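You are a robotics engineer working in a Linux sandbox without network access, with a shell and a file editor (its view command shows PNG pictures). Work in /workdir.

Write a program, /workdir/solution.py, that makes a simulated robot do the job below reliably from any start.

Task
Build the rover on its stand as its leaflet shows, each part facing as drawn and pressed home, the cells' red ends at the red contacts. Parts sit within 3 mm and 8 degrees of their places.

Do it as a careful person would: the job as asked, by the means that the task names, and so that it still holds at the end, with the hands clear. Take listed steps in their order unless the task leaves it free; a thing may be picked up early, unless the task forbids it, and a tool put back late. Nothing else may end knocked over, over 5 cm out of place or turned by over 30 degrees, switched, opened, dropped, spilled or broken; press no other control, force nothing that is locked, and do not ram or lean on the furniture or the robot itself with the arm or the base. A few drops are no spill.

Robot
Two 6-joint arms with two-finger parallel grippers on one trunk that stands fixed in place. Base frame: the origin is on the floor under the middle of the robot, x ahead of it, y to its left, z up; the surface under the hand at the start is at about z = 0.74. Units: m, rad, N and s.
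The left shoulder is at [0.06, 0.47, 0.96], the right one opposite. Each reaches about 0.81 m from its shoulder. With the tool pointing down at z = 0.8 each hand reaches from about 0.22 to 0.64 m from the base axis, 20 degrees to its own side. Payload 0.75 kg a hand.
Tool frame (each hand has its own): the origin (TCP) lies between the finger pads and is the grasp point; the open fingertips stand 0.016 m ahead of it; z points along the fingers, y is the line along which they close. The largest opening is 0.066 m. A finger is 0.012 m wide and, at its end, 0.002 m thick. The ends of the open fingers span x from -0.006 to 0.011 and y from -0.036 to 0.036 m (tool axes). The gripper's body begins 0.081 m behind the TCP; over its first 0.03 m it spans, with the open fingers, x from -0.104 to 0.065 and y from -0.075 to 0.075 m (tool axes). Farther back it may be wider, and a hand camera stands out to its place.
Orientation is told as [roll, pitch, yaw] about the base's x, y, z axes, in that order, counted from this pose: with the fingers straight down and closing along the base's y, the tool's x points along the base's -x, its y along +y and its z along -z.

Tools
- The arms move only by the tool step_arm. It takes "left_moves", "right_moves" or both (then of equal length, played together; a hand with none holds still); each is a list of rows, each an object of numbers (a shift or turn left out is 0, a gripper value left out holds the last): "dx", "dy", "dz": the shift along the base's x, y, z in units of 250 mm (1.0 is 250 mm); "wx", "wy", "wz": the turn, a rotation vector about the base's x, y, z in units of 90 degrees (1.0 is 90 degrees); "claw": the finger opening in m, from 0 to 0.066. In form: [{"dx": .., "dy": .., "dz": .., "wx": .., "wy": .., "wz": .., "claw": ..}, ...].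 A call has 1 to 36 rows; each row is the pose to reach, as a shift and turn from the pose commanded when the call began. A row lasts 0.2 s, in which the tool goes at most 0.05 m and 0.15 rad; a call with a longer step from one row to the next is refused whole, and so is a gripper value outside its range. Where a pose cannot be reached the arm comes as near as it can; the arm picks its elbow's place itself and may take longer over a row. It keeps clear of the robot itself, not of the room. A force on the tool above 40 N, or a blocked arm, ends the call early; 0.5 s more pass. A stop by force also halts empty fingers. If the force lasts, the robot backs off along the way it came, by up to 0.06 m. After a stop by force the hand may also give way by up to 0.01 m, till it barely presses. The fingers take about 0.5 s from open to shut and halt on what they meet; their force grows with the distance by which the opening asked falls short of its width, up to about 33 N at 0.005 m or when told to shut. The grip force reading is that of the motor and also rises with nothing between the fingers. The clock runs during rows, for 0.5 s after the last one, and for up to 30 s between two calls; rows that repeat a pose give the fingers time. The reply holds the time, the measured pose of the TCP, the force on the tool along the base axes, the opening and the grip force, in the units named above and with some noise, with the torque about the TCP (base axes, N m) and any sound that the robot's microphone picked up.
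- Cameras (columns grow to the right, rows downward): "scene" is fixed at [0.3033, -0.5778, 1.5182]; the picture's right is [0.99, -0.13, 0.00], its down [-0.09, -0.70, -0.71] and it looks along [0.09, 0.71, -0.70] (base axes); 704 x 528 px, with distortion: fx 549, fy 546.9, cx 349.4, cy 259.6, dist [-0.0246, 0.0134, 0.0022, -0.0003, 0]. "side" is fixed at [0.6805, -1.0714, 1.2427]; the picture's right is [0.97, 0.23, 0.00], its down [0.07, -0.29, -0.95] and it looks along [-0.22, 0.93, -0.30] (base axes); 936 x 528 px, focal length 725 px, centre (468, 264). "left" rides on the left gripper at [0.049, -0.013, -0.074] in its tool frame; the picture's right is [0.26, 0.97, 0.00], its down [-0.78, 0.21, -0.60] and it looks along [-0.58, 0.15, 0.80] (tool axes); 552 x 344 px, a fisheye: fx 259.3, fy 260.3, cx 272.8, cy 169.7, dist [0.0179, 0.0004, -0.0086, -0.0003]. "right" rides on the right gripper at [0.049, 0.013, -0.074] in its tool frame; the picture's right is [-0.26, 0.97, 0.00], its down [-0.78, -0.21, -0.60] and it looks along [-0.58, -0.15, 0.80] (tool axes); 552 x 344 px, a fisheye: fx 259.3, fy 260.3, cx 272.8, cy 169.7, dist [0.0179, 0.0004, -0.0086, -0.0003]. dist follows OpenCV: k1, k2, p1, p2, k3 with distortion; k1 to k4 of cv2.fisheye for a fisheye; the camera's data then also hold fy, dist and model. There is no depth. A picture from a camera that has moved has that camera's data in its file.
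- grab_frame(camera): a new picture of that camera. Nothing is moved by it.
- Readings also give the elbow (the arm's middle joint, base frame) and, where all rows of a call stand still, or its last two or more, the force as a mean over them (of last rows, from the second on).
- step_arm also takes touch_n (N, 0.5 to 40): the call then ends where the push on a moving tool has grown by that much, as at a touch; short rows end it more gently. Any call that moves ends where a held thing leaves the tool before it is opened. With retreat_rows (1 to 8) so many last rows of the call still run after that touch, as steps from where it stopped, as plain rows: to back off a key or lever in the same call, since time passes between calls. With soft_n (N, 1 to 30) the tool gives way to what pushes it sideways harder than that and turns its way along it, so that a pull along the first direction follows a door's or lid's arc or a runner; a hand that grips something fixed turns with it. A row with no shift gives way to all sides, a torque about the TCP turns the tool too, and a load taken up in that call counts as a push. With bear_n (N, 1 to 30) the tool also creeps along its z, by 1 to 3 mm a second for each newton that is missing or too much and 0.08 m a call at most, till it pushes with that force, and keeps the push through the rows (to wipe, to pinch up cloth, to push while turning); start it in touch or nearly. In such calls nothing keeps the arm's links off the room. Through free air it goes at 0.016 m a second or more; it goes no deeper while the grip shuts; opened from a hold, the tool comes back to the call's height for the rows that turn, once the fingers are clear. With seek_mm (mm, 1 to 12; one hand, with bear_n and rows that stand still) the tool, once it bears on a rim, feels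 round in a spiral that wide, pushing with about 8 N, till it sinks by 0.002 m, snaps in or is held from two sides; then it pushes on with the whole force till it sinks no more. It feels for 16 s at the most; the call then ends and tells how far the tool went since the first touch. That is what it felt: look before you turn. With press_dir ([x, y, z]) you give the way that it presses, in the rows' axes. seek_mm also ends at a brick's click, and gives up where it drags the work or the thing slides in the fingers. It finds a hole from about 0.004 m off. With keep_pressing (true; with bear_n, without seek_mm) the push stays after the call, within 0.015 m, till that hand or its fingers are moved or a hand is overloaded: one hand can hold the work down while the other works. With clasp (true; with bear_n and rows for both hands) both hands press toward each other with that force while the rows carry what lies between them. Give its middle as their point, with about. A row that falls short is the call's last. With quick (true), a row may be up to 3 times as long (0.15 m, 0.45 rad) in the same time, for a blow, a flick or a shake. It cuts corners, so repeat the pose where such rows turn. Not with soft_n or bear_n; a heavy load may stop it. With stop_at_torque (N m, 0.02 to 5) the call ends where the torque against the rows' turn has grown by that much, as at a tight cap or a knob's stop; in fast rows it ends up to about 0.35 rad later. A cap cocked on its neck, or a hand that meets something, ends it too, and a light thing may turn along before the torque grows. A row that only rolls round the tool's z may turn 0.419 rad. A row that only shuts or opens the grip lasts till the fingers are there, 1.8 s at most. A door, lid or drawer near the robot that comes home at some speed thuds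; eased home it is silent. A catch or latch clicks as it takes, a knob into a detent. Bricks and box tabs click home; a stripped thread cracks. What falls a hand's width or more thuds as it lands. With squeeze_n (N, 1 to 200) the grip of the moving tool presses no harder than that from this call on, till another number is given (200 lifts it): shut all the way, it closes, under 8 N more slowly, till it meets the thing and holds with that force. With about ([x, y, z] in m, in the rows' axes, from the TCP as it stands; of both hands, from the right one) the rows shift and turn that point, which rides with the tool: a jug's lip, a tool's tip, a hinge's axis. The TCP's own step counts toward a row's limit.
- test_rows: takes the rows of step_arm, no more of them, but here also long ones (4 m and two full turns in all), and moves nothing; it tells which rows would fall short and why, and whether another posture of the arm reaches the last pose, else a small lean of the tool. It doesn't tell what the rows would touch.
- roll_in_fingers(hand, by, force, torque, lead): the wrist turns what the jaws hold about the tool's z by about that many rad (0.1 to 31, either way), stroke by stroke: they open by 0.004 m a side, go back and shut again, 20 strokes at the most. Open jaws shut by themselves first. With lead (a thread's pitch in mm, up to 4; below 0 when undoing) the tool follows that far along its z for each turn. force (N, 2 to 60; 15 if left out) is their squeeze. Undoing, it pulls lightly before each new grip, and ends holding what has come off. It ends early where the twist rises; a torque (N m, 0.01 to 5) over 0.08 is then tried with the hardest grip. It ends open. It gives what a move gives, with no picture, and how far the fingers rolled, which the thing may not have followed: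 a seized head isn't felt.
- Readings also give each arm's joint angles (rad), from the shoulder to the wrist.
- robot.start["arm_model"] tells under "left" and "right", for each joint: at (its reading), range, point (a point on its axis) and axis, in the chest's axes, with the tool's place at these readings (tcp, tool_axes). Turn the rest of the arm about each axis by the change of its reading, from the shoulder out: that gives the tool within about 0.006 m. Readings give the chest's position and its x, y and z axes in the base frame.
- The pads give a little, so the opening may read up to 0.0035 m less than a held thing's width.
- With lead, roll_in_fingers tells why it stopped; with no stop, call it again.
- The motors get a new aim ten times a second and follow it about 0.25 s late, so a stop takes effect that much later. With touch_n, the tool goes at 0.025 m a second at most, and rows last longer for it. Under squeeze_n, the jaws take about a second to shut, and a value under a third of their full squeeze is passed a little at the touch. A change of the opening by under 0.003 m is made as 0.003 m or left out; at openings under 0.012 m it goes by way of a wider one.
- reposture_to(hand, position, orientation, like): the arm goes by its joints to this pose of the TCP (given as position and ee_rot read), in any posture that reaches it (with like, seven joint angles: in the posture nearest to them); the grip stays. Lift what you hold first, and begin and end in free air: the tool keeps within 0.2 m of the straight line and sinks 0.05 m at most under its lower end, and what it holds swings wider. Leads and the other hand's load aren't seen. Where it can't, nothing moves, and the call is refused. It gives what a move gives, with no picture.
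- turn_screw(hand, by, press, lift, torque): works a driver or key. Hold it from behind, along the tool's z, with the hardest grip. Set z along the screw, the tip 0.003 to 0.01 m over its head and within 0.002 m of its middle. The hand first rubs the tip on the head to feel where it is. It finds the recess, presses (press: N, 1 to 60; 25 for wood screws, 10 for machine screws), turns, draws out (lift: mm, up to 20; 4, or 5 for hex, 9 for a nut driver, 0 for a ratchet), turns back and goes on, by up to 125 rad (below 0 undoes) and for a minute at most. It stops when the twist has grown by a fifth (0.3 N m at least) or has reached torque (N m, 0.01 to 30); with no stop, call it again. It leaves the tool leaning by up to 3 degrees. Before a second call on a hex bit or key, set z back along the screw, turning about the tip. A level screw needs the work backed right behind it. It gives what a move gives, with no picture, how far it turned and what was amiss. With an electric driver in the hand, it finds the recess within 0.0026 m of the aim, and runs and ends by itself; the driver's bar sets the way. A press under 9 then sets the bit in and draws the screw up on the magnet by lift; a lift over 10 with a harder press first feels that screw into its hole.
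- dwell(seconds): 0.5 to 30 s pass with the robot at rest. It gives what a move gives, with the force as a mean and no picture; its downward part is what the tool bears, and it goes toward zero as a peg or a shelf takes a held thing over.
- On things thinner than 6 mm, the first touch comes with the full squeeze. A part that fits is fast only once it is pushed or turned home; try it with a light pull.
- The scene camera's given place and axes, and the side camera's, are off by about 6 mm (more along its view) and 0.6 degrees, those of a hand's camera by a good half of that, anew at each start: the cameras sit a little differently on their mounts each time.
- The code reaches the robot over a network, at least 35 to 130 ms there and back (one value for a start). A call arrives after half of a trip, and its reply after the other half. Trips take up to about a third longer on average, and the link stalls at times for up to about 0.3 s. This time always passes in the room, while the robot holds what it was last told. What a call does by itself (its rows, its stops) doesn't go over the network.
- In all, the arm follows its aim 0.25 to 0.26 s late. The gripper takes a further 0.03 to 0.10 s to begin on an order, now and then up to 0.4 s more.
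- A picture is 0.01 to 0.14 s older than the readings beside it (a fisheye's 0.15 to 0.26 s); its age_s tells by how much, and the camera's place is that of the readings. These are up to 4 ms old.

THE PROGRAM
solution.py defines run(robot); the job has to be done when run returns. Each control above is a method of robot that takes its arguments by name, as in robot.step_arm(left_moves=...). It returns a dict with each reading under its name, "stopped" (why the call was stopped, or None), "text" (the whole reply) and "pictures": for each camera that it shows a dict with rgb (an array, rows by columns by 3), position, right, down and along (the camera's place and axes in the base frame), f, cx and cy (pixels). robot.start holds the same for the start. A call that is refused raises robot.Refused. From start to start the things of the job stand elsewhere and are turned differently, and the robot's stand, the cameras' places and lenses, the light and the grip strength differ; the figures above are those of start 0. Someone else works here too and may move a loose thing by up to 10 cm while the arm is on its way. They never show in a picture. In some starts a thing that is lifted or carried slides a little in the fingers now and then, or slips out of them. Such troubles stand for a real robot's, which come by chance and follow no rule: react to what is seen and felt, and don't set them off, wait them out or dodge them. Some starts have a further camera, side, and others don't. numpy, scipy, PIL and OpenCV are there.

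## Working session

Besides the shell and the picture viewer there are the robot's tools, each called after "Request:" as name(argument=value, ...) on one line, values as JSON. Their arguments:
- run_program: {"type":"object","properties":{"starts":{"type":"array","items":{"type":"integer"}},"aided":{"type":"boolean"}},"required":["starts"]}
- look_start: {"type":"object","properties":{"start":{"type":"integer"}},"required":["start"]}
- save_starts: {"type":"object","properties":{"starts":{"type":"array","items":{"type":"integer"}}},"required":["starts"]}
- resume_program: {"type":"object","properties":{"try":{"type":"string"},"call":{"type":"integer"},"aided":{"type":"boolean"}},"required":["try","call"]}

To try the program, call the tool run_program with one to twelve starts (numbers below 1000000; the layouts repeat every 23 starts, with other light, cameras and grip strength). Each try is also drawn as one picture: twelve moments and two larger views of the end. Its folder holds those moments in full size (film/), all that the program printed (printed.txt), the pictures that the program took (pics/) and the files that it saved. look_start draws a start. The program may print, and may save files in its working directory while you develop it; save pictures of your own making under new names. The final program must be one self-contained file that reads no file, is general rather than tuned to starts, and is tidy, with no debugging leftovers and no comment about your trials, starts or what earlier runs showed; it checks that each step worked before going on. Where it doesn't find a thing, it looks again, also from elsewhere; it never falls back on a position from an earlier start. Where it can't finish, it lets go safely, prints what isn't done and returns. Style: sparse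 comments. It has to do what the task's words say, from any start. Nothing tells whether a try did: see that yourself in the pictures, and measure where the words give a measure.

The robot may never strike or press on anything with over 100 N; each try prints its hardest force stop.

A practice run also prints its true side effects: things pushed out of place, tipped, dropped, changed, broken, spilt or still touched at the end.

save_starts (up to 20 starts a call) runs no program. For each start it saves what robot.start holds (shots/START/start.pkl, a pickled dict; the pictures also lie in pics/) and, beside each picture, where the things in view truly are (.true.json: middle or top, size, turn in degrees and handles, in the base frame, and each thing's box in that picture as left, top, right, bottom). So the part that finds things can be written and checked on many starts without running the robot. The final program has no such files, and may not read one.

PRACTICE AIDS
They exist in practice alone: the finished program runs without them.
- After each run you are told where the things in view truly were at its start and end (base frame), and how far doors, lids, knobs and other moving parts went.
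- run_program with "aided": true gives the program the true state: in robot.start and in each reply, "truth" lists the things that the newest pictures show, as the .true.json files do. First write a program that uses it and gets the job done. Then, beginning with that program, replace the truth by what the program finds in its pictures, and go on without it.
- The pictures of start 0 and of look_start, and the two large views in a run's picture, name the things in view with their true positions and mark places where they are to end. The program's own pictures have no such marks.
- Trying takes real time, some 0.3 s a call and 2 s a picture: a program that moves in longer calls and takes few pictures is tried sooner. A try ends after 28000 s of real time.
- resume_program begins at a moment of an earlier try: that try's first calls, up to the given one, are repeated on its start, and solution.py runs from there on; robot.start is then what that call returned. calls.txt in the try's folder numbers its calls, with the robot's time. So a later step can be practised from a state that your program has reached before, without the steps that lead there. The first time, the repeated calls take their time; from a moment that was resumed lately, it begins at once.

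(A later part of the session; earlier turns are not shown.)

```bash
cd /workdir; python final.py; cp solution.py tmp/final_039.py; cp -r src tmp/src_039; diff tmp/final_037.py solution.py; grep -c dbg solution.py
```

```text
2901 lines 151109 bytes; longest 130
unused 2893 run
unused local ending slack
unused local ending arm
undefined set()
2466a2467,2478
>     def yield_to(self, giver, taker):
>         """Takes the giver's fingers off a part that both hands hold; they shut on it again if the hands cling together."""
>         part, tools = giver.load, (giver.tool, taker.tool)
>         giver.grip(part.width + OPEN)
>         if giver.gap > part.width + OPEN / 2:
>             if giver.glide(giver.tool @ BACK, 0.2) and apart(tools[1], taker.tool)[0] < 8:
>                 giver.load = None
>                 return
>             giver.glide(tools[0], 0.2)
>         self.pinch(giver, part, inv(part.grip))
>         raise Trouble("the fingers are in each other's way")
> 
2471a2484
>         gap = giver.gap
2476,2479c2489,2491
<             giver.grip(part.width + OPEN)
<             if giver.gap < part.width + OPEN / 2:
<                 self.pinch(giver, part, inv(part.grip))
<                 raise Trouble("the fingers are in each other's way")
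---
>             if not 0.97 * width - 1.6 < taker.gap < width + 1.5 or abs(giver.gap - gap) > 1.5:
>                 raise Trouble(f"the {taker.name} hand has no proper hold of the {part.name}")
>             self.yield_to(giver, taker)
2484d2495
<         giver.load = None
2486d2496
<         giver.glide(giver.tool @ BACK, 0.2)
0
```

Request:
run_program(starts=[229,230,231,232,233,234,235,236,237,238,239,240])

```text
start 229: the program ran to its end; ended at 468 s after 250 calls; force stops 0; side effects: none; picture: runs/039_start229/film.png
truly, at the start (base frame, m): rover wheel middle [0.555, 0.289, 0.771], turned 0.0 degrees; rover wheel middle [0.555, 0.243, 0.771], turned 0.0 degrees; rover wheel middle [0.555, 0.197, 0.771], turned 0.0 degrees; rover wheel middle [0.555, 0.151, 0.771], turned 0.0 degrees; rover cell middle [0.347, 0.14, 0.753], turned -90.0 degrees; rover cell middle [0.387, 0.14, 0.753], turned -90.0 degrees; rover computer middle [0.308, 0.324, 0.748], turned -161.0 degrees; rover heat sink middle [0.635, -0.042, 0.748], turned -162.0 degrees; motor board middle [0.611, -0.294, 0.752], turned -99.0 degrees; rover fuse middle [0.551, -0.451, 0.743], turned 146.0 degrees; rover lamp middle [0.643, -0.35, 0.752], turned 10.0 degrees; rover lamp middle [0.53, -0.403, 0.752], turned -72.0 degrees; laser scanner middle [0.382, -0.114, 0.758], turned -52.0 degrees; camera mast middle [0.347, -0.285, 0.749], turned -73.0 degrees; range sensor middle [0.366, -0.37, 0.747], turned -157.0 degrees; rover bumper middle [0.304, -0.055, 0.75], turned 95.0 degrees
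truly, at the end (base frame, m): rover wheel middle [0.555, 0.289, 0.771], turned 0.0 degrees; rover wheel middle [0.555, 0.243, 0.771], turned 0.0 degrees; rover wheel middle [0.555, 0.197, 0.771], turned 0.0 degrees; rover wheel middle [0.555, 0.151, 0.771], turned 0.0 degrees; rover cell middle [0.173, 0.062, 0.055], turned 148.0 degrees; rover cell middle [0.487, -0.02, 0.805], turned -89.0 degrees; rover computer middle [0.308, 0.324, 0.748], turned -161.0 degrees; rover heat sink middle [0.635, -0.042, 0.748], turned -162.0 degrees; motor board middle [0.611, -0.294, 0.752], turned -99.0 degrees; rover fuse middle [0.551, -0.451, 0.743], turned 146.0 degrees; rover lamp middle [0.643, -0.35, 0.752], turned 10.0 degrees; rover lamp middle [0.53, -0.403, 0.752], turned -72.0 degrees; laser scanner middle [0.382, -0.114, 0.758], turned -52.0 degrees; camera mast middle [0.347, -0.285, 0.749], turned -73.0 degrees; range sensor middle [0.366, -0.37, 0.747], turned -157.0 degrees; rover bumper middle [0.304, -0.055, 0.75], turned 95.0 degrees
Not finished: no cell is in sight. Not in place: cell, fuse, lamp, lamp, computer, heat sink, motor board, scanner, bumper, range sensor, mast, wheel, wheel, wheel, wheel

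start 230: the program ran to its end; ended at 1513 s after 881 calls; force stops 0; side effects: none; picture: runs/039_start230/film.png
truly, at the start (base frame, m): rover wheel middle [0.555, 0.439, 0.771], turned 0.0 degrees; rover wheel middle [0.555, 0.393, 0.771], turned 0.0 degrees; rover wheel middle [0.555, 0.347, 0.771], turned 0.0 degrees; rover wheel middle [0.555, 0.301, 0.771], turned 0.0 degrees; rover cell middle [0.347, 0.29, 0.753], turned -90.0 degrees; rover cell middle [0.387, 0.29, 0.753], turned -90.0 degrees; rover computer middle [0.407, 0.452, 0.755], turned -121.0 degrees; rover heat sink middle [0.475, 0.059, 0.748], turned -136.0 degrees; motor board middle [0.412, 0.023, 0.752], turned 110.0 degrees; rover fuse middle [0.473, -0.225, 0.743], turned -89.0 degrees; rover lamp middle [0.302, 0.065, 0.752], turned 10.0 degrees; rover lamp middle [0.639, -0.219, 0.752], turned 109.0 degrees; laser scanner middle [0.288, 0.163, 0.758], turned 95.0 degrees; camera mast middle [0.439, -0.124, 0.751], turned -9.0 degrees; range sensor middle [0.324, -0.044, 0.747], turned 17.0 degrees; rover bumper middle [0.33, -0.179, 0.75], turned -114.0 degrees
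truly, at the end (base frame, m): rover wheel middle [0.418, 0.187, 0.78], turned 0.0 degrees; rover wheel middle [0.522, 0.187, 0.78], turned -180.0 degrees; rover wheel middle [0.418, 0.073, 0.78], turned 0.0 degrees; rover wheel middle [0.522, 0.073, 0.78], turned 0.0 degrees; rover cell middle [0.453, 0.13, 0.806], turned -90.0 degrees; rover cell middle [0.487, 0.13, 0.805], turned -90.0 degrees; rover computer middle [0.47, 0.13, 0.829], turned -90.0 degrees; rover heat sink middle [0.476, 0.13, 0.832], turned 90.0 degrees; motor board middle [0.443, 0.13, 0.833], turned -89.0 degrees; rover fuse middle [0.527, 0.102, 0.806], turned -90.0 degrees; rover lamp middle [0.404, 0.099, 0.808], turned -29.0 degrees; rover lamp middle [0.404, 0.161, 0.808], turned -154.0 degrees; laser scanner middle [0.55, 0.13, 0.823], turned 41.0 degrees; camera mast middle [0.402, 0.13, 0.847], turned -91.0 degrees; range sensor middle [0.375, 0.13, 0.814], turned -90.0 degrees; rover bumper middle [0.358, 0.129, 0.806], turned 91.0 degrees

start 231: the program ran to its end; ended at 2201 s after 1253 calls; force stops 0; side effects: none; picture: runs/039_start231/film.png
truly, at the start (base frame, m): rover wheel middle [0.555, 0.289, 0.771], turned 0.0 degrees; rover wheel middle [0.555, 0.243, 0.771], turned 0.0 degrees; rover wheel middle [0.555, 0.197, 0.771], turned 0.0 degrees; rover wheel middle [0.555, 0.151, 0.771], turned 0.0 degrees; rover cell middle [0.347, 0.14, 0.753], turned -90.0 degrees; rover cell middle [0.387, 0.14, 0.753], turned -90.0 degrees; rover computer middle [0.447, 0.237, 0.755], turned 137.0 degrees; rover heat sink middle [0.366, 0.307, 0.748], turned 55.0 degrees; motor board middle [0.477, -0.089, 0.752], turned -152.0 degrees; rover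 fuse middle [0.449, 0.082, 0.743], turned -91.0 degrees; rover lamp middle [0.617, -0.002, 0.752], turned 134.0 degrees; rover lamp middle [0.584, -0.427, 0.752], turned -130.0 degrees; laser scanner middle [0.372, -0.117, 0.758], turned 22.0 degrees; camera mast middle [0.642, 0.091, 0.749], turned -12.0 degrees; range sensor middle [0.676, -0.232, 0.747], turned 15.0 degrees; rover bumper middle [0.445, -0.424, 0.75], turned -34.0 degrees
truly, at the end (base frame, m): rover wheel middle [0.418, 0.037, 0.78], turned 0.0 degrees; rover wheel middle [0.522, 0.037, 0.78], turned 0.0 degrees; rover wheel middle [0.417, -0.077, 0.78], turned 180.0 degrees; rover wheel middle [0.521, -0.077, 0.78], turned 180.0 degrees; rover cell middle [0.452, -0.02, 0.806], turned -90.0 degrees; rover cell middle [0.486, -0.02, 0.806], turned -91.0 degrees; rover computer middle [0.47, -0.02, 0.829], turned -90.0 degrees; rover heat sink middle [0.476, -0.02, 0.832], turned -90.0 degrees; motor board middle [0.443, -0.019, 0.833], turned -90.0 degrees; rover fuse middle [0.526, -0.049, 0.806], turned -89.0 degrees; rover lamp middle [0.403, -0.051, 0.808], turned 45.0 degrees; rover lamp middle [0.404, 0.011, 0.808], turned 49.0 degrees; laser scanner middle [0.55, -0.02, 0.823], turned 56.0 degrees; camera mast middle [0.402, -0.02, 0.847], turned -89.0 degrees; range sensor middle [0.375, -0.02, 0.814], turned -91.0 degrees; rover bumper middle [0.358, -0.02, 0.806], turned -90.0 degrees

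start 232: the program ran to its end; ended at 2206 s after 1308 calls; force stops 0; side effects: none; picture: runs/039_start232/film.png
truly, at the start (base frame, m): rover wheel middle [0.555, 0.339, 0.771], turned 0.0 degrees; rover wheel middle [0.555, 0.293, 0.771], turned 0.0 degrees; rover wheel middle [0.555, 0.247, 0.771], turned 0.0 degrees; rover wheel middle [0.555, 0.201, 0.771], turned 0.0 degrees; rover cell middle [0.347, 0.19, 0.753], turned -90.0 degrees; rover cell middle [0.387, 0.19, 0.753], turned -90.0 degrees; rover computer middle [0.456, 0.139, 0.748], turned -177.0 degrees; rover heat sink middle [0.472, -0.058, 0.748], turned -48.0 degrees; motor board middle [0.629, 0.059, 0.752], turned 99.0 degrees; rover fuse middle [0.315, 0.102, 0.743], turned 165.0 degrees; rover lamp middle [0.402, -0.067, 0.752], turned -23.0 degrees; rover lamp middle [0.524, -0.359, 0.752], turned 115.0 degrees; laser scanner middle [0.293, -0.184, 0.758], turned 16.0 degrees; camera mast middle [0.419, -0.253, 0.751], turned -92.0 degrees; range sensor middle [0.598, -0.146, 0.757], turned 160.0 degrees; rover bumper middle [0.39, -0.341, 0.75], turned -31.0 degrees
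truly, at the end (base frame, m): rover wheel middle [0.418, 0.087, 0.78], turned 0.0 degrees; rover wheel middle [0.522, 0.087, 0.78], turned 0.0 degrees; rover wheel middle [0.418, -0.027, 0.78], turned -180.0 degrees; rover wheel middle [0.522, -0.027, 0.78], turned 0.0 degrees; rover cell middle [0.453, 0.03, 0.805], turned -90.0 degrees; rover cell middle [0.487, 0.03, 0.805], turned -91.0 degrees; rover computer middle [0.47, 0.03, 0.829], turned -90.0 degrees; rover heat sink middle [0.476, 0.03, 0.832], turned 0.0 degrees; motor board middle [0.443, 0.03, 0.833], turned -90.0 degrees; rover fuse middle [0.527, 0.0, 0.806], turned 91.0 degrees; rover lamp middle [0.404, 0.061, 0.808], turned -115.0 degrees; laser scanner middle [0.55, 0.03, 0.823], turned -139.0 degrees; camera mast middle [0.403, 0.029, 0.847], turned -88.0 degrees; range sensor middle [0.375, 0.03, 0.814], turned -90.0 degrees; rover bumper middle [0.358, 0.029, 0.806], turned 91.0 degrees; boot stick middle [0.35, -0.494, 0.762], turned -90.0 degrees

start 233: the program ran to its end; ended at 1770 s after 1078 calls; force stops 0; side effects: none; picture: runs/039_start233/film.png
truly, at the start (base frame, m): rover wheel middle [0.555, 0.289, 0.771], turned 0.0 degrees; rover wheel middle [0.555, 0.243, 0.771], turned 0.0 degrees; rover wheel middle [0.555, 0.197, 0.771], turned 0.0 degrees; rover wheel middle [0.555, 0.151, 0.771], turned 0.0 degrees; rover cell middle [0.347, 0.14, 0.753], turned -90.0 degrees; rover cell middle [0.387, 0.14, 0.753], turned -90.0 degrees; rover computer middle [0.464, 0.239, 0.753], turned -153.0 degrees; rover heat sink middle [0.637, 0.126, 0.748], turned -76.0 degrees; motor board middle [0.327, -0.115, 0.752], turned -34.0 degrees; rover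 fuse middle [0.523, -0.241, 0.743], turned -102.0 degrees; rover lamp middle [0.297, -0.386, 0.752], turned 41.0 degrees; rover lamp middle [0.508, -0.368, 0.752], turned -54.0 degrees; laser scanner middle [0.455, 0.104, 0.758], turned 47.0 degrees; camera mast middle [0.653, -0.021, 0.749], turned -64.0 degrees; range sensor middle [0.629, -0.098, 0.747], turned 137.0 degrees; rover bumper middle [0.543, -0.159, 0.754], turned -65.0 degrees
truly, at the end (base frame, m): rover wheel middle [0.417, 0.037, 0.78], turned 0.0 degrees; rover wheel middle [0.521, 0.037, 0.78], turned 0.0 degrees; rover wheel middle [0.418, -0.077, 0.78], turned -180.0 degrees; rover wheel middle [0.522, -0.077, 0.78], turned -180.0 degrees; rover cell middle [0.453, -0.02, 0.805], turned -90.0 degrees; rover cell middle [0.487, -0.02, 0.806], turned -92.0 degrees; rover computer middle [0.47, -0.02, 0.829], turned -89.0 degrees; rover heat sink middle [0.476, -0.02, 0.832], turned -180.0 degrees; motor board middle [0.443, -0.02, 0.833], turned -89.0 degrees; rover fuse middle [0.527, -0.049, 0.806], turned -88.0 degrees; rover lamp middle [0.404, 0.011, 0.808], turned -89.0 degrees; rover lamp middle [0.404, -0.051, 0.808], turned -165.0 degrees; laser scanner middle [0.55, -0.02, 0.823], turned 30.0 degrees; camera mast middle [0.402, -0.02, 0.847], turned -90.0 degrees; range sensor middle [0.375, -0.02, 0.814], turned -90.0 degrees; rover bumper middle [0.358, -0.021, 0.806], turned -89.0 degrees

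start 234: the program ran to its end; ended at 1616 s after 966 calls; force stops 0; side effects: none; picture: runs/039_start234/film.png
truly, at the start (base frame, m): rover wheel middle [0.505, 0.239, 0.771], turned 0.0 degrees; rover wheel middle [0.505, 0.193, 0.771], turned 0.0 degrees; rover wheel middle [0.505, 0.147, 0.771], turned 0.0 degrees; rover wheel middle [0.505, 0.101, 0.771], turned 0.0 degrees; rover cell middle [0.297, 0.09, 0.753], turned -90.0 degrees; rover cell middle [0.337, 0.09, 0.753], turned -90.0 degrees; rover computer middle [0.305, 0.189, 0.756], turned -23.0 degrees; rover heat sink middle [0.432, 0.084, 0.748], turned 22.0 degrees; motor board middle [0.662, -0.378, 0.752], turned -84.0 degrees; rover fuse middle [0.417, -0.437, 0.743], turned 12.0 degrees; rover lamp middle [0.518, -0.341, 0.756], turned 157.0 degrees; rover lamp middle [0.572, -0.339, 0.752], turned -24.0 degrees; laser scanner middle [0.296, -0.18, 0.758], turned 123.0 degrees; camera mast middle [0.33, -0.424, 0.749], turned -36.0 degrees; range sensor middle [0.364, -0.345, 0.747], turned -23.0 degrees; rover bumper middle [0.361, -0.234, 0.75], turned -88.0 degrees
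truly, at the end (base frame, m): rover wheel middle [0.368, -0.013, 0.78], turned 0.0 degrees; rover wheel middle [0.472, -0.013, 0.78], turned 0.0 degrees; rover wheel middle [0.368, -0.127, 0.78], turned 0.0 degrees; rover wheel middle [0.472, -0.127, 0.78], turned 0.0 degrees; rover cell middle [0.403, -0.07, 0.806], turned -89.0 degrees; rover cell middle [0.437, -0.07, 0.805], turned -90.0 degrees; rover computer middle [0.42, -0.07, 0.829], turned -90.0 degrees; rover heat sink middle [0.426, -0.07, 0.832], turned -89.0 degrees; motor board middle [0.393, -0.07, 0.833], turned -89.0 degrees; rover fuse middle [0.477, -0.099, 0.806], turned -90.0 degrees; rover lamp middle [0.354, -0.101, 0.808], turned -165.0 degrees; rover lamp middle [0.354, -0.039, 0.808], turned 73.0 degrees; laser scanner middle [0.5, -0.07, 0.823], turned 31.0 degrees; camera mast middle [0.353, -0.07, 0.847], turned -89.0 degrees; range sensor middle [0.325, -0.071, 0.814], turned -90.0 degrees; rover bumper middle [0.308, -0.071, 0.806], turned 91.0 degrees

start 235: the program ran to its end; ended at 1876 s after 1090 calls; force stops 0; side effects: none; picture: runs/039_start235/film.png
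truly, at the start (base frame, m): rover wheel middle [0.555, 0.339, 0.771], turned 0.0 degrees; rover wheel middle [0.555, 0.293, 0.771], turned 0.0 degrees; rover wheel middle [0.555, 0.247, 0.771], turned 0.0 degrees; rover wheel middle [0.555, 0.201, 0.771], turned 0.0 degrees; rover cell middle [0.347, 0.19, 0.753], turned -90.0 degrees; rover cell middle [0.387, 0.19, 0.753], turned -90.0 degrees; rover computer middle [0.425, 0.321, 0.758], turned 154.0 degrees; rover heat sink middle [0.674, 0.333, 0.748], turned 44.0 degrees; motor board middle [0.42, -0.065, 0.752], turned -53.0 degrees; rover fuse middle [0.504, -0.067, 0.743], turned 135.0 degrees; rover lamp middle [0.659, -0.229, 0.752], turned 134.0 degrees; rover lamp middle [0.529, -0.119, 0.747], turned 89.0 degrees; laser scanner middle [0.619, -0.094, 0.758], turned 101.0 degrees; camera mast middle [0.344, -0.329, 0.749], turned -96.0 degrees; range sensor middle [0.593, -0.297, 0.751], turned 126.0 degrees; rover bumper middle [0.341, -0.04, 0.75], turned -23.0 degrees
truly, at the end (base frame, m): rover wheel middle [0.418, 0.087, 0.78], turned 0.0 degrees; rover wheel middle [0.522, 0.087, 0.78], turned -180.0 degrees; rover wheel middle [0.418, -0.027, 0.78], turned -180.0 degrees; rover wheel middle [0.522, -0.027, 0.78], turned -180.0 degrees; rover cell middle [0.453, 0.03, 0.805], turned -90.0 degrees; rover cell middle [0.487, 0.03, 0.805], turned -90.0 degrees; rover computer middle [0.47, 0.03, 0.829], turned -90.0 degrees; rover heat sink middle [0.476, 0.03, 0.832], turned 0.0 degrees; motor board middle [0.443, 0.03, 0.833], turned -90.0 degrees; rover fuse middle [0.527, 0.002, 0.806], turned -90.0 degrees; rover lamp middle [0.404, 0.061, 0.808], turned 126.0 degrees; rover lamp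 middle [0.404, -0.001, 0.808], turned -98.0 degrees; laser scanner middle [0.55, 0.03, 0.823], turned -138.0 degrees; camera mast middle [0.403, 0.03, 0.847], turned -89.0 degrees; range sensor middle [0.375, 0.03, 0.814], turned -90.0 degrees; rover bumper middle [0.358, 0.03, 0.806], turned 90.0 degrees

start 236: the program ran to its end; ended at 2002 s after 1048 calls; force stops 0; side effects: none; picture: runs/039_start236/film.png
truly, at the start (base frame, m): rover wheel middle [0.505, 0.139, 0.771], turned 0.0 degrees; rover wheel middle [0.505, 0.093, 0.771], turned 0.0 degrees; rover wheel middle [0.505, 0.047, 0.771], turned 0.0 degrees; rover wheel middle [0.505, 0.001, 0.771], turned 0.0 degrees; rover cell middle [0.297, -0.01, 0.753], turned -90.0 degrees; rover cell middle [0.337, -0.01, 0.753], turned -90.0 degrees; rover computer middle [0.403, 0.176, 0.748], turned 176.0 degrees; rover heat sink middle [0.298, -0.094, 0.748], turned 146.0 degrees; motor board middle [0.353, -0.295, 0.752], turned 155.0 degrees; rover fuse middle [0.605, -0.334, 0.743], turned 34.0 degrees; rover lamp middle [0.342, -0.45, 0.752], turned 19.0 degrees; rover lamp middle [0.498, -0.362, 0.756], turned -105.0 degrees; laser scanner middle [0.481, -0.283, 0.758], turned 169.0 degrees; camera mast middle [0.436, -0.57, 0.749], turned -33.0 degrees; range sensor middle [0.663, -0.422, 0.747], turned 57.0 degrees; rover bumper middle [0.562, -0.249, 0.75], turned -69.0 degrees
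truly, at the end (base frame, m): rover wheel middle [0.368, -0.113, 0.78], turned 0.0 degrees; rover wheel middle [0.472, -0.113, 0.78], turned 0.0 degrees; rover wheel middle [0.368, -0.227, 0.78], turned 0.0 degrees; rover wheel middle [0.472, -0.227, 0.78], turned 0.0 degrees; rover cell middle [0.403, -0.17, 0.805], turned -89.0 degrees; rover cell middle [0.437, -0.17, 0.806], turned -90.0 degrees; rover computer middle [0.42, -0.17, 0.829], turned -90.0 degrees; rover heat sink middle [0.426, -0.17, 0.832], turned 0.0 degrees; motor board middle [0.393, -0.17, 0.833], turned -90.0 degrees; rover fuse middle [0.477, -0.199, 0.806], turned 90.0 degrees; rover lamp middle [0.354, -0.139, 0.808], turned 30.0 degrees; rover lamp middle [0.354, -0.201, 0.807], turned -70.0 degrees; laser scanner middle [0.5, -0.17, 0.823], turned 59.0 degrees; camera mast middle [0.352, -0.17, 0.847], turned -91.0 degrees; range sensor middle [0.325, -0.17, 0.814], turned -90.0 degrees; rover bumper middle [0.308, -0.17, 0.806], turned 91.0 degrees

start 237: the program ran to its end; ended at 1713 s after 1041 calls; force stops 0; side effects: none; picture: runs/039_start237/film.png
truly, at the start (base frame, m): rover wheel middle [0.555, 0.239, 0.771], turned 0.0 degrees; rover wheel middle [0.555, 0.193, 0.771], turned 0.0 degrees; rover wheel middle [0.555, 0.147, 0.771], turned 0.0 degrees; rover wheel middle [0.555, 0.101, 0.771], turned 0.0 degrees; rover cell middle [0.347, 0.09, 0.753], turned -90.0 degrees; rover cell middle [0.387, 0.09, 0.753], turned -90.0 degrees; rover computer middle [0.46, 0.282, 0.748], turned 155.0 degrees; rover heat sink middle [0.316, -0.038, 0.748], turned 28.0 degrees; motor board middle [0.303, -0.42, 0.752], turned 98.0 degrees;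 rover fuse middle [0.51, -0.199, 0.743], turned -111.0 degrees; rover lamp middle [0.36, 0.012, 0.752], turned -176.0 degrees; rover lamp middle [0.679, -0.365, 0.752], turned 144.0 degrees; laser scanner middle [0.389, -0.289, 0.757], turned -155.0 degrees; camera mast middle [0.691, -0.296, 0.749], turned 100.0 degrees; range sensor middle [0.3, -0.358, 0.747], turned -36.0 degrees; rover bumper middle [0.301, -0.265, 0.75], turned -102.0 degrees
truly, at the end (base frame, m): rover wheel middle [0.418, -0.013, 0.78], turned 0.0 degrees; rover wheel middle [0.522, -0.013, 0.78], turned 0.0 degrees; rover wheel middle [0.418, -0.127, 0.78], turned -180.0 degrees; rover wheel middle [0.522, -0.127, 0.78], turned 0.0 degrees; rover cell middle [0.453, -0.07, 0.805], turned -90.0 degrees; rover cell middle [0.487, -0.07, 0.805], turned -90.0 degrees; rover computer middle [0.47, -0.07, 0.829], turned -90.0 degrees; rover heat sink middle [0.476, -0.07, 0.832], turned 0.0 degrees; motor board middle [0.443, -0.07, 0.833], turned -90.0 degrees; rover fuse middle [0.527, -0.1, 0.806], turned -89.0 degrees; rover lamp middle [0.404, -0.101, 0.808], turned -155.0 degrees; rover lamp middle [0.404, -0.039, 0.808], turned 144.0 degrees; laser scanner middle [0.55, -0.07, 0.823], turned -166.0 degrees; camera mast middle [0.403, -0.07, 0.847], turned -89.0 degrees; range sensor middle [0.375, -0.07, 0.814], turned -90.0 degrees; rover bumper middle [0.358, -0.07, 0.806], turned 90.0 degrees

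start 238: the program ran to its end; ended at 785 s after 410 calls; force stops 0; side effects: none; picture: runs/039_start238/film.png
truly, at the start (base frame, m): rover wheel middle [0.505, 0.339, 0.771], turned 0.0 degrees; rover wheel middle [0.505, 0.293, 0.771], turned 0.0 degrees; rover wheel middle [0.505, 0.247, 0.771], turned 0.0 degrees; rover wheel middle [0.505, 0.201, 0.771], turned 0.0 degrees; rover cell middle [0.297, 0.19, 0.753], turned -90.0 degrees; rover cell middle [0.337, 0.19, 0.753], turned -90.0 degrees; rover computer middle [0.563, 0.087, 0.748], turned -93.0 degrees; rover heat sink middle [0.408, 0.384, 0.748], turned 85.0 degrees; motor board middle [0.554, -0.125, 0.752], turned -76.0 degrees; rover fuse middle [0.608, -0.197, 0.743], turned 170.0 degrees; rover lamp middle [0.458, -0.061, 0.752], turned 18.0 degrees; rover lamp middle [0.425, -0.078, 0.752], turned 105.0 degrees; laser scanner middle [0.359, -0.113, 0.758], turned 152.0 degrees; camera mast middle [0.343, -0.047, 0.749], turned -51.0 degrees; range sensor middle [0.663, -0.195, 0.747], turned 31.0 degrees; rover bumper middle [0.542, -0.067, 0.75], turned -11.0 degrees
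truly, at the end (base frame, m): rover wheel middle [0.505, 0.339, 0.771], turned 0.0 degrees; rover wheel middle [0.505, 0.293, 0.771], turned 0.0 degrees; rover wheel middle [0.505, 0.247, 0.771], turned 0.0 degrees; rover wheel middle [0.505, 0.201, 0.771], turned 0.0 degrees; rover cell middle [0.403, 0.03, 0.805], turned -90.0 degrees; rover cell middle [0.437, 0.03, 0.806], turned -89.0 degrees; rover computer middle [0.563, 0.087, 0.748], turned -93.0 degrees; rover heat sink middle [0.408, 0.384, 0.748], turned 85.0 degrees; motor board middle [0.554, -0.125, 0.752], turned -76.0 degrees; rover fuse middle [0.49, -0.002, 0.748], turned -64.0 degrees; rover lamp middle [0.458, -0.061, 0.752], turned 18.0 degrees; rover lamp middle [0.425, -0.078, 0.752], turned 105.0 degrees; laser scanner middle [0.359, -0.113, 0.758], turned 152.0 degrees; camera mast middle [0.343, -0.047, 0.749], turned -51.0 degrees; range sensor middle [0.663, -0.195, 0.747], turned 31.0 degrees; rover bumper middle [0.542, -0.067, 0.75], turned -9.0 degrees
Not finished: the fingers can't get round the fuse. Not in place: fuse, lamp, lamp, computer, heat sink, motor board, scanner, bumper, range sensor, mast, wheel, wheel, wheel, wheel

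start 239: the program did not end by itself; ended at 246 s after 135 calls; force stops 0; side effects: none; picture: runs/039_start239/film.png
truly, at the start (base frame, m): rover wheel middle [0.555, 0.289, 0.771], turned 0.0 degrees; rover wheel middle [0.555, 0.243, 0.771], turned 0.0 degrees; rover wheel middle [0.555, 0.197, 0.771], turned 0.0 degrees; rover wheel middle [0.555, 0.151, 0.771], turned 0.0 degrees; rover cell middle [0.347, 0.14, 0.753], turned -90.0 degrees; rover cell middle [0.387, 0.14, 0.753], turned -90.0 degrees; rover computer middle [0.346, 0.324, 0.748], turned -125.0 degrees; rover heat sink middle [0.467, 0.355, 0.748], turned -32.0 degrees; motor board middle [0.525, -0.239, 0.752], turned 82.0 degrees; rover fuse middle [0.732, -0.249, 0.743], turned -20.0 degrees; rover lamp middle [0.309, -0.214, 0.752], turned 152.0 degrees; rover lamp middle [0.516, -0.184, 0.752], turned -176.0 degrees; laser scanner middle [0.386, -0.138, 0.758], turned -23.0 degrees; camera mast middle [0.532, -0.101, 0.749], turned -87.0 degrees; range sensor middle [0.616, 0.021, 0.747], turned 158.0 degrees; rover bumper middle [0.603, -0.221, 0.752], turned 11.0 degrees
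truly, at the end (base frame, m): rover wheel middle [0.555, 0.289, 0.771], turned 0.0 degrees; rover wheel middle [0.555, 0.243, 0.771], turned 0.0 degrees; rover wheel middle [0.555, 0.197, 0.771], turned 0.0 degrees; rover wheel middle [0.555, 0.151, 0.771], turned 0.0 degrees; rover cell middle [0.453, -0.02, 0.805], turned -91.0 degrees; rover cell middle [0.487, -0.02, 0.805], turned -90.0 degrees; rover computer middle [0.346, 0.324, 0.748], turned -125.0 degrees; rover heat sink middle [0.467, 0.355, 0.748], turned -32.0 degrees; motor board middle [0.525, -0.239, 0.752], turned 82.0 degrees; rover fuse middle [0.732, -0.249, 0.743], turned -20.0 degrees; rover lamp middle [0.309, -0.214, 0.752], turned 152.0 degrees; rover lamp middle [0.516, -0.184, 0.752], turned -176.0 degrees; laser scanner middle [0.386, -0.138, 0.758], turned -23.0 degrees; camera mast middle [0.532, -0.101, 0.749], turned -87.0 degrees; range sensor middle [0.616, 0.021, 0.747], turned 158.0 degrees; rover bumper middle [0.603, -0.221, 0.752], turned 11.0 degrees

start 240: the program ran to its end; ended at 2143 s after 1274 calls; force stops 0; side effects: none; picture: runs/039_start240/film.png
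truly, at the start (base frame, m): rover wheel middle [0.555, 0.289, 0.771], turned 0.0 degrees; rover wheel middle [0.555, 0.243, 0.771], turned 0.0 degrees; rover wheel middle [0.555, 0.197, 0.771], turned 0.0 degrees; rover wheel middle [0.555, 0.151, 0.771], turned 0.0 degrees; rover cell middle [0.347, 0.14, 0.753], turned -90.0 degrees; rover cell middle [0.387, 0.14, 0.753], turned -90.0 degrees; rover computer middle [0.299, 0.243, 0.748], turned -178.0 degrees; rover heat sink middle [0.281, 0.07, 0.748], turned 160.0 degrees; motor board middle [0.313, 0.012, 0.752], turned 93.0 degrees; rover fuse middle [0.366, -0.158, 0.743], turned -120.0 degrees; rover lamp middle [0.51, -0.254, 0.752], turned -108.0 degrees; rover lamp middle [0.616, -0.097, 0.752], turned -162.0 degrees; laser scanner middle [0.636, -0.227, 0.758], turned 161.0 degrees; camera mast middle [0.677, -0.42, 0.749], turned -126.0 degrees; range sensor middle [0.366, -0.364, 0.747], turned -98.0 degrees; rover bumper middle [0.329, -0.183, 0.75], turned -172.0 degrees
truly, at the end (base frame, m): rover wheel middle [0.418, 0.037, 0.78], turned 0.0 degrees; rover wheel middle [0.522, 0.037, 0.78], turned 0.0 degrees; rover wheel middle [0.418, -0.077, 0.78], turned 0.0 degrees; rover wheel middle [0.522, -0.077, 0.78], turned 0.0 degrees; rover cell middle [0.453, -0.02, 0.805], turned -91.0 degrees; rover cell middle [0.487, -0.02, 0.805], turned -90.0 degrees; rover computer middle [0.47, -0.02, 0.829], turned -89.0 degrees; rover heat sink middle [0.476, -0.02, 0.832], turned -180.0 degrees; motor board middle [0.443, -0.02, 0.833], turned -89.0 degrees; rover fuse middle [0.527, -0.049, 0.806], turned 91.0 degrees; rover lamp middle [0.404, 0.011, 0.808], turned -32.0 degrees; rover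 lamp middle [0.404, -0.051, 0.808], turned -110.0 degrees; laser scanner middle [0.55, -0.02, 0.823], turned 152.0 degrees; camera mast middle [0.403, -0.02, 0.847], turned -90.0 degrees; range sensor middle [0.375, -0.02, 0.814], turned -90.0 degrees; rover bumper middle [0.358, -0.02, 0.806], turned 90.0 degrees
```

```bash
cd /workdir; cat runs/039_start239/printed.txt; ls runs/039_start239 runs/039_start239/pics | tail -30; tail -22 runs/039_start239/calls.txt; ls -la --time-style=full-iso runs/039_start239 runs/039_start240 runs/039_start238| head -40
```

```text
079_left.json
079_left.png
081_left.json
081_left.png
085_right.json
085_right.png
086_left.json
086_left.png
103_left.json
103_left.png
108_left.json
108_left.png
111_left.json
111_left.png
113_left.json
113_left.png
126_left.json
126_left.png
129_left.json
129_left.png
132_right.json
132_right.png
133_left.json
133_left.png
154_left.json
154_left.png
159_right.json
159_right.png
161_right.json
161_right.png
114 213.0 s step_arm
115 213.9 s step_arm
116 214.9 s step_arm
117 215.9 s step_arm
118 217.1 s step_arm
119 218.0 s step_arm
120 219.0 s step_arm
121 220.0 s step_arm
122 221.0 s step_arm
123 221.9 s step_arm
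124 223.3 s step_arm
125 224.7 s step_arm
126 226.1 s step_arm
127 227.3 s step_arm
128 229.1 s step_arm
129 229.2 s grab_frame
130 233.7 s step_arm
131 236.9 s step_arm
132 241.4 s step_arm
133 241.7 s grab_frame
134 245.9 s step_arm
135 246.0 s grab_frame
runs/039_start238:
total 1568
drwxr-xr-x   4 agent agent    4096 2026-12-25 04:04:13.721089211 +0000 .
drwxr-xr-x 165 agent agent    4096 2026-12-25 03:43:18.633036274 +0000 ..
-rw-r--r--   1 agent agent    8727 1970-01-01 00:00:00.000000000 +0000 calls.txt
drwxr-xr-x   2 agent agent    4096 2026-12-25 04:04:13.621089207 +0000 film
-rw-r--r--   1 agent agent 1412963 1970-01-01 00:00:00.000000000 +0000 film.png
drwxr-xr-x   2 agent agent   12288 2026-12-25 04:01:10.273769323 +0000 pics
-rw-r--r--   1 agent agent     182 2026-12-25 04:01:25.761082127 +0000 printed.txt
-rw-r--r--   1 agent agent  151109 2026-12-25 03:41:33.875257927 +0000 solution.py

runs/039_start239:
total 1452
drwxr-xr-x   4 agent agent    4096 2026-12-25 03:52:50.337060387 +0000 .
drwxr-xr-x 165 agent agent    4096 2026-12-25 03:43:18.633036274 +0000 ..
-rw-r--r--   1 agent agent    2753 1970-01-01 00:00:00.000000000 +0000 calls.txt
drwxr-xr-x   2 agent agent    4096 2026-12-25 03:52:49.849060367 +0000 film
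-rw-r--r--   1 agent agent 1312423 1970-01-01 00:00:00.000000000 +0000 film.png
drwxr-xr-x   2 agent agent    4096 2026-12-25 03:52:18.613059049 +0000 pics
-rw-r--r--   1 agent agent       0 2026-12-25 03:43:15.197036129 +0000 printed.txt
-rw-r--r--   1 agent agent  151109 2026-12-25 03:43:14.802884576 +0000 solution.py

runs/039_start240:
total 1692
drwxr-xr-x   4 agent agent    4096 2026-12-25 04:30:29.065155657 +0000 .
drwxr-xr-x 165 agent agent    4096 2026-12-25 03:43:18.633036274 +0000 ..
-rw-r--r--   1 agent agent   28155 1970-01-01 00:00:00.000000000 +0000 calls.txt
drwxr-xr-x   2 agent agent    4096 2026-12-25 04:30:28.793155645 +0000 film
-rw-r--r--   1 agent agent 1516237 1970-01-01 00:00:00.000000000 +0000 film.png
drwxr-xr-x   2 agent agent   20480 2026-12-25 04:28:43.657151211 +0000 pics
-rw-r--r--   1 agent agent       0 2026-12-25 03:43:19.009036290 +0000 printed.txt
-rw-r--r--   1 agent agent  151109 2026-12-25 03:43:18.647489056 +0000 solution.py
```

View /workdir/runs/039_start239/film.png

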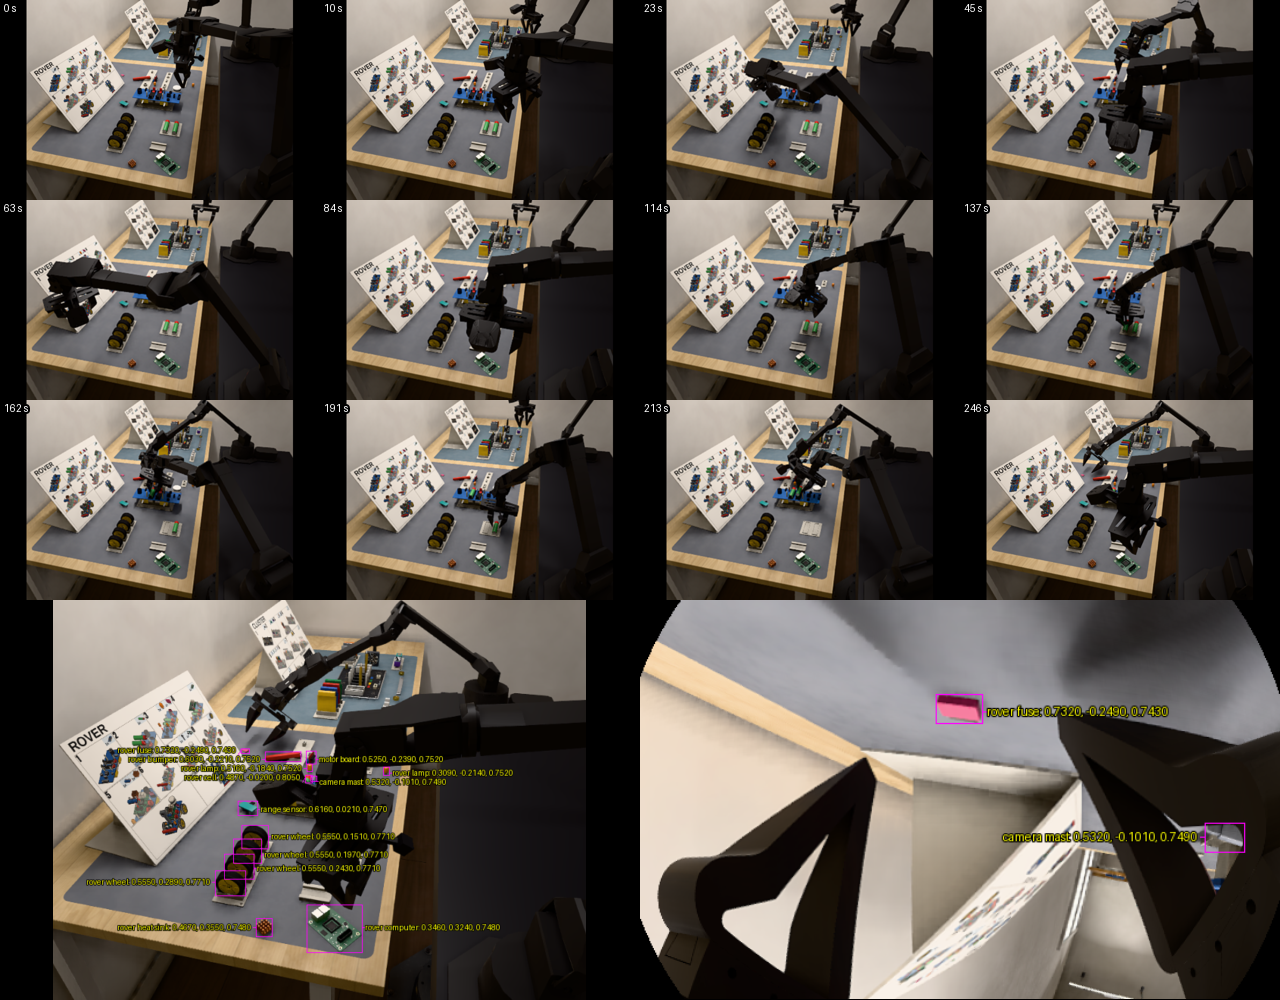

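View /workdir/runs/039_start229/film.png

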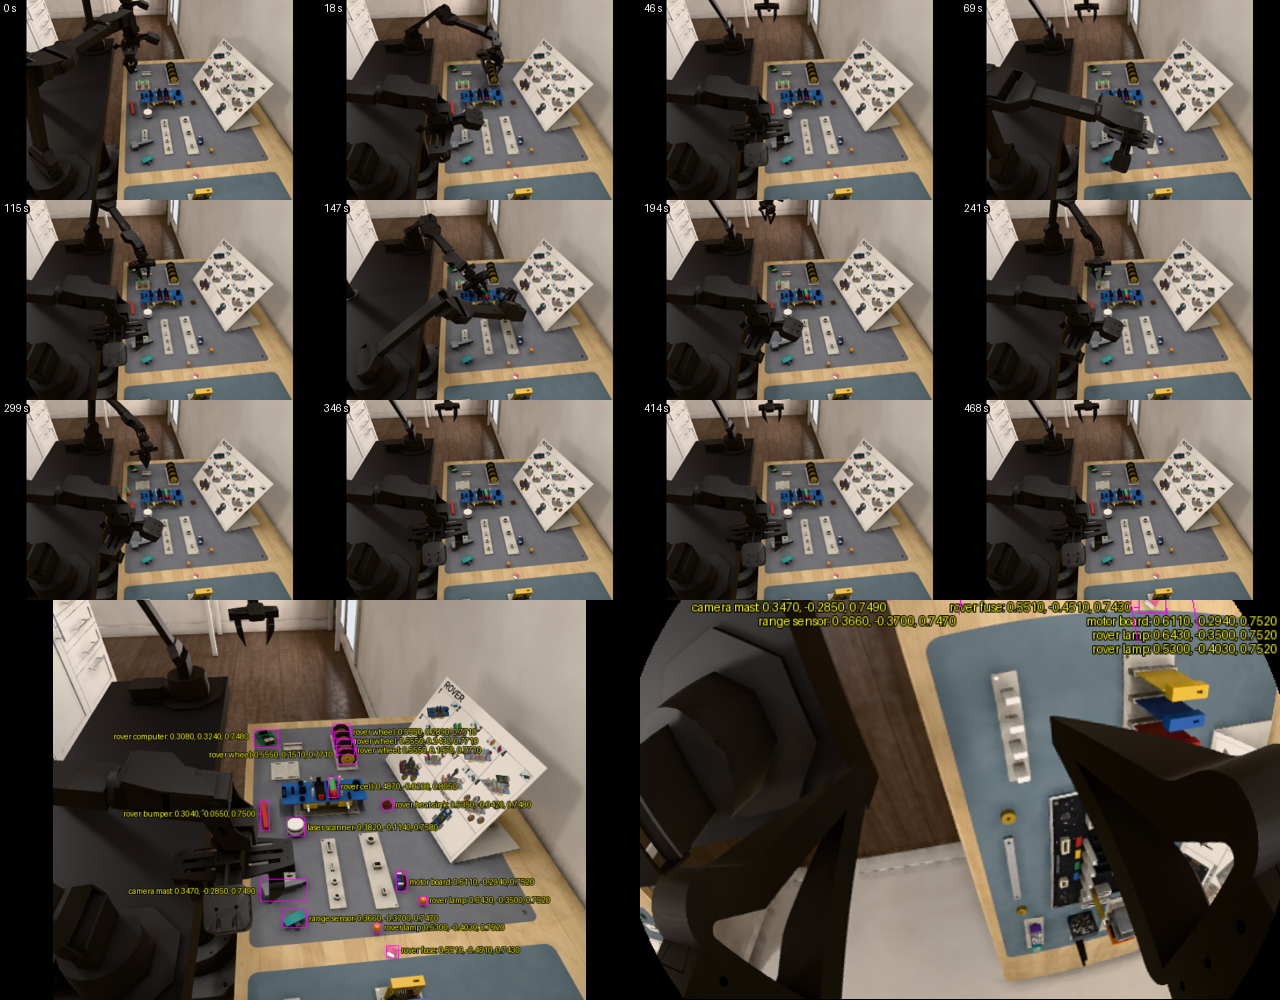

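View /workdir/runs/039_start238/film.png

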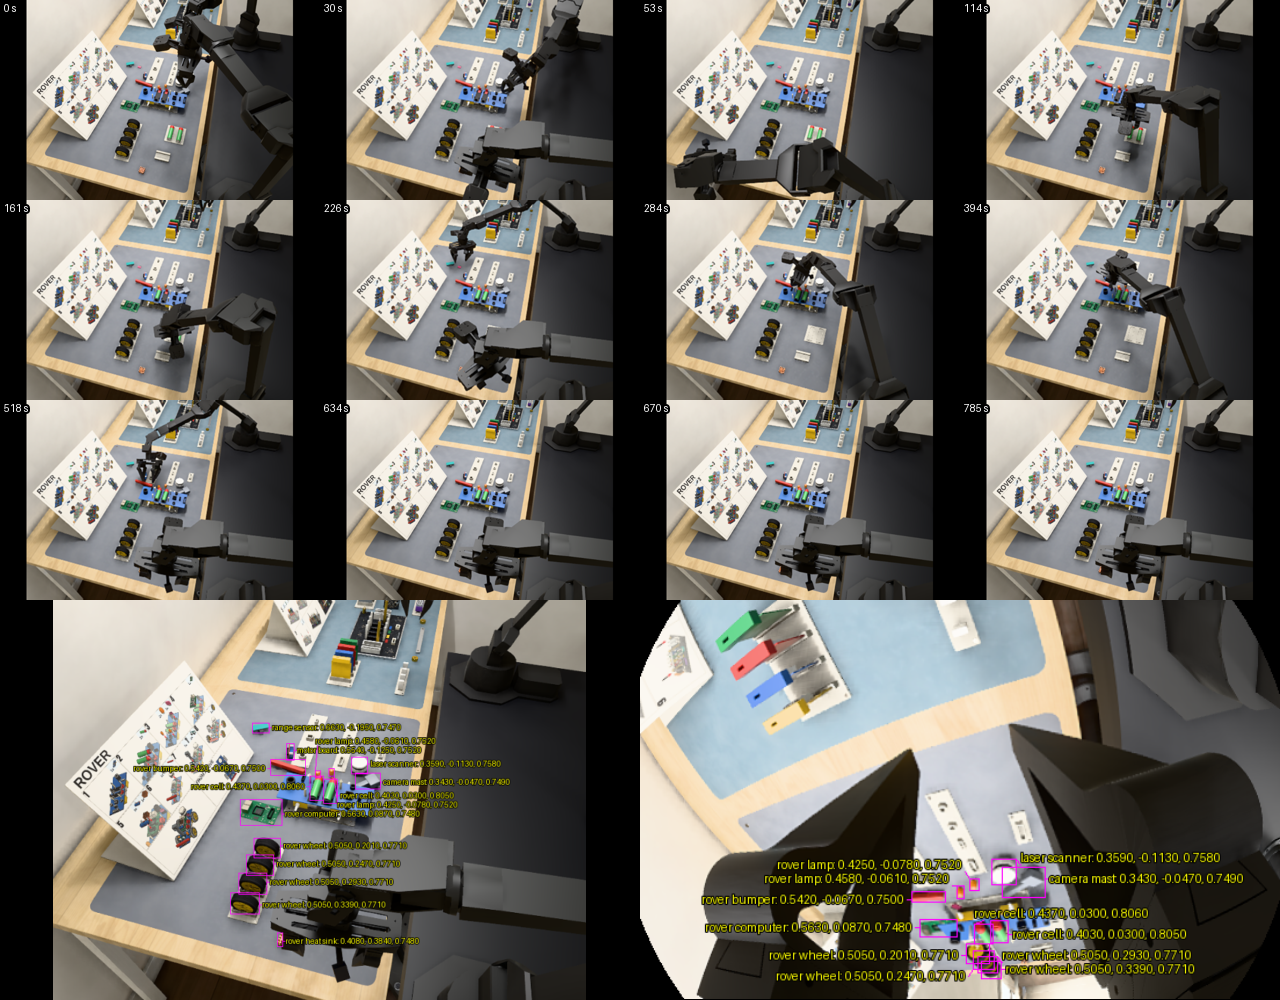

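```bash
cd /workdir; cat > tmp/sheet.py <<'E'
import sys,glob,cv2,numpy as np,os
run,a,b=sys.argv[1],int(sys.argv[2]),int(sys.argv[3])
fs=sorted(glob.glob(f'/workdir/runs/{run}/pics/*.png'))
print(len(fs),[os.path.basename(f)[:-4] for f in fs])
ims=[]
for f in fs[a:b]:
    im=cv2.imread(f); im=(255*(im/255.)**.75).astype(np.uint8); im=cv2.resize(im,(414,258),interpolation=cv2.INTER_AREA)
    cv2.putText(im,os.path.basename(f)[:-4],(3,16),0,.55,(0,0,0),3);cv2.putText(im,os.path.basename(f)[:-4],(3,16),0,.55,(0,255,255),1); ims.append(im)
while len(ims)%4: ims.append(ims[0]*0)
cv2.imwrite(sys.argv[4],np.vstack([np.hstack(ims[i:i+4]) for i in range(0,len(ims),4)]))
E
python tmp/sheet.py 039_start229 24 48 tmp/a.png; python tmp/sheet.py 039_start238 32 56 tmp/b.png; awk '{printf "%s:%s%s ", $1,$2,($4=="grab_frame"?"P":"")}' runs/039_start229/calls.txt | cut -c700-3000
```

```text
96 ['000_left', '000_right', '000_scene', '000_side', '004_scene', '006_left', '009_left', '012_left', '014_left', '018_right', '021_right', '023_right', '026_right', '031_left', '033_left', '036_left', '038_left', '041_left', '045_right', '047_right', '050_right', '052_scene', '055_left', '057_left', '060_left', '071_left', '074_left', '077_right', '078_left', '093_left', '098_left', '101_left', '103_left', '112_left', '114_left', '117_left', '119_scene', '121_left', '123_left', '126_left', '137_left', '139_left', '141_left', '143_scene', '145_left', '147_left', '150_left', '161_left', '164_left', '166_left', '168_left', '170_scene', '172_left', '174_left', '178_left', '188_left', '191_left', '193_left', '195_left', '197_scene', '199_right', '202_left', '204_left', '207_left', '209_left', '213_right', '215_right', '218_right', '220_scene', '222_right', '224_right', '226_right', '229_right', '231_right',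 '234_left', '236_left', '238_left', '242_scene', '244_left', '246_left', '248_left', '250_left', '252_left', '257_right', '259_right', '261_right', '263_scene', '265_right', '267_right', '269_right', '271_right', '273_right', '277_left', '279_left', '281_left', '284_scene']
139 ['000_left', '000_right', '000_scene', '000_side', '004_scene', '006_left', '009_left', '011_left', '014_left', '018_right', '021_right', '023_right', '026_right', '031_left', '033_left', '036_left', '038_left', '041_left', '045_right', '047_right', '049_right', '052_scene', '055_left', '057_left', '060_left', '071_left', '074_left', '077_right', '078_left', '095_left', '100_left', '102_left', '105_left', '116_left', '118_left', '122_right', '123_left', '139_left', '144_right', '146_right', '149_right', '151_right', '153_right', '165_right', '167_right', '170_left', '186_left', '190_left', '193_right', '194_left', '215_right', '216_left', '221_right', '222_left', '242_right', '243_left', '247_left', '250_left', '252_left', '254_left', '256_left', '266_left', '268_left', '270_left', '274_left', '276_left', '278_left', '280_scene', '282_left', '284_left', '286_left', '288_left', '290_left', '294_right', '296_right', '298_right', '300_scene', '302_right', '304_right', '307_right', '309_right', '313_right', '316_right', '318_right', '321_right', '324_right', '326_right', '328_right', '330_right', '332_right', '334_right', '337_right', '339_right', '341_right', '344_right', '347_left', '349_left', '351_left', '354_left', '357_right', '359_right', '361_right', '363_scene', '365_right', '367_right', '369_right', '371_right', '373_right', '376_left', '379_left', '381_left', '383_scene', '385_left', '387_left', '389_left', '391_left', '393_left', '396_right', '398_right', '400_right', '403_scene', '405_right',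 '407_right', '409_right', '411_right', '413_right', '415_right', '417_right', '420_right', '422_right', '424_right', '426_right', '428_right', '430_right', '432_right', '435_right', '437_right', '439_right', '441_right']
8.2P 82:173.4 83:173.5P 84:175.6 85:176.6 86:177.6 87:178.7 88:179.7 89:181.1 90:182.9 91:183.0P 92:185.8 93:186.0P 94:190.6 95:190.7P 96:193.8 97:193.9P 98:197.2 99:197.3P 100:201.7 101:201.8P 102:206.1 103:206.2P 104:207.9 105:208.9 106:210.0 107:211.0 108:212.0 109:213.0 110:214.0 111:215.4 112:217.3 113:217.4P 114:220.1 115:220.2P 116:224.3 117:224.4P 118:227.5 119:227.6P 120:231.0 121:231.2P 122:235.6 123:235.7P 124:241.2 125:241.3P 126:243.3 127:244.3 128:245.4 129:246.4 130:247.4 131:248.4 132:249.4 133:250.5 134:251.9 135:253.8 136:253.9P 137:257.0 138:257.2P 139:260.0 140:260.1P 141:262.7 142:262.8P 143:266.1 144:266.2P 145:270.8 146:270.9P 147:275.5 148:275.6P 149:281.9 150:284.1 151:284.2P 152:286.3 153:287.3 154:288.3 155:289.3 156:290.4 157:291.4 158:292.4 159:293.8 160:295.7 161:295.8P 162:298.9 163:299.0P 164:301.5 165:301.6P 166:304.5 167:304.6P 168:307.4 169:307.5P 170:312.0 171:312.1P 172:316.2 173:318.5 174:318.6P 175:322.0 176:322.1P 177:324.7 178:324.8P 179:327.9 180:328.1P 181:333.1 182:334.6 183:337.0 184:337.1P 185:339.6 186:339.6P 187:341.9 188:342.0P 189:345.7 190:345.8P 191:351.5 192:351.6P 193:354.3 194:354.4P 195:359.6 196:363.9P 197:366.7 198:366.8P 199:371.2 200:371.3P 201:375.6 202:378.1 203:378.2P 204:382.2 205:382.3P 206:385.1 207:385.2P 208:390.0 209:391.2 210:391.3P 211:397.3 212:397.4P 213:400.5 214:400.6P 215:403.8 216:403.9P 217:406.0 218:406.1P 219:409.1 220:409.1P 221:414.2 222:415.4 223:417.5 224:417.6P 225:420.4 226:420.5P 227:422.8 228:422.9P 229:426.6 230:426.7P 231:432.2 232:432.4P 233:434.9 234:435.1P 235:440.2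 236:440.3P 237:443.0 238:443.1P 239:447.7 240:447.8P 241:452.2 242:454.9 243:454.9P 244:458.9 245:459.0P 246:461.9 247:462.0P 248:466.8 249:468.1 250:468.1P 
```

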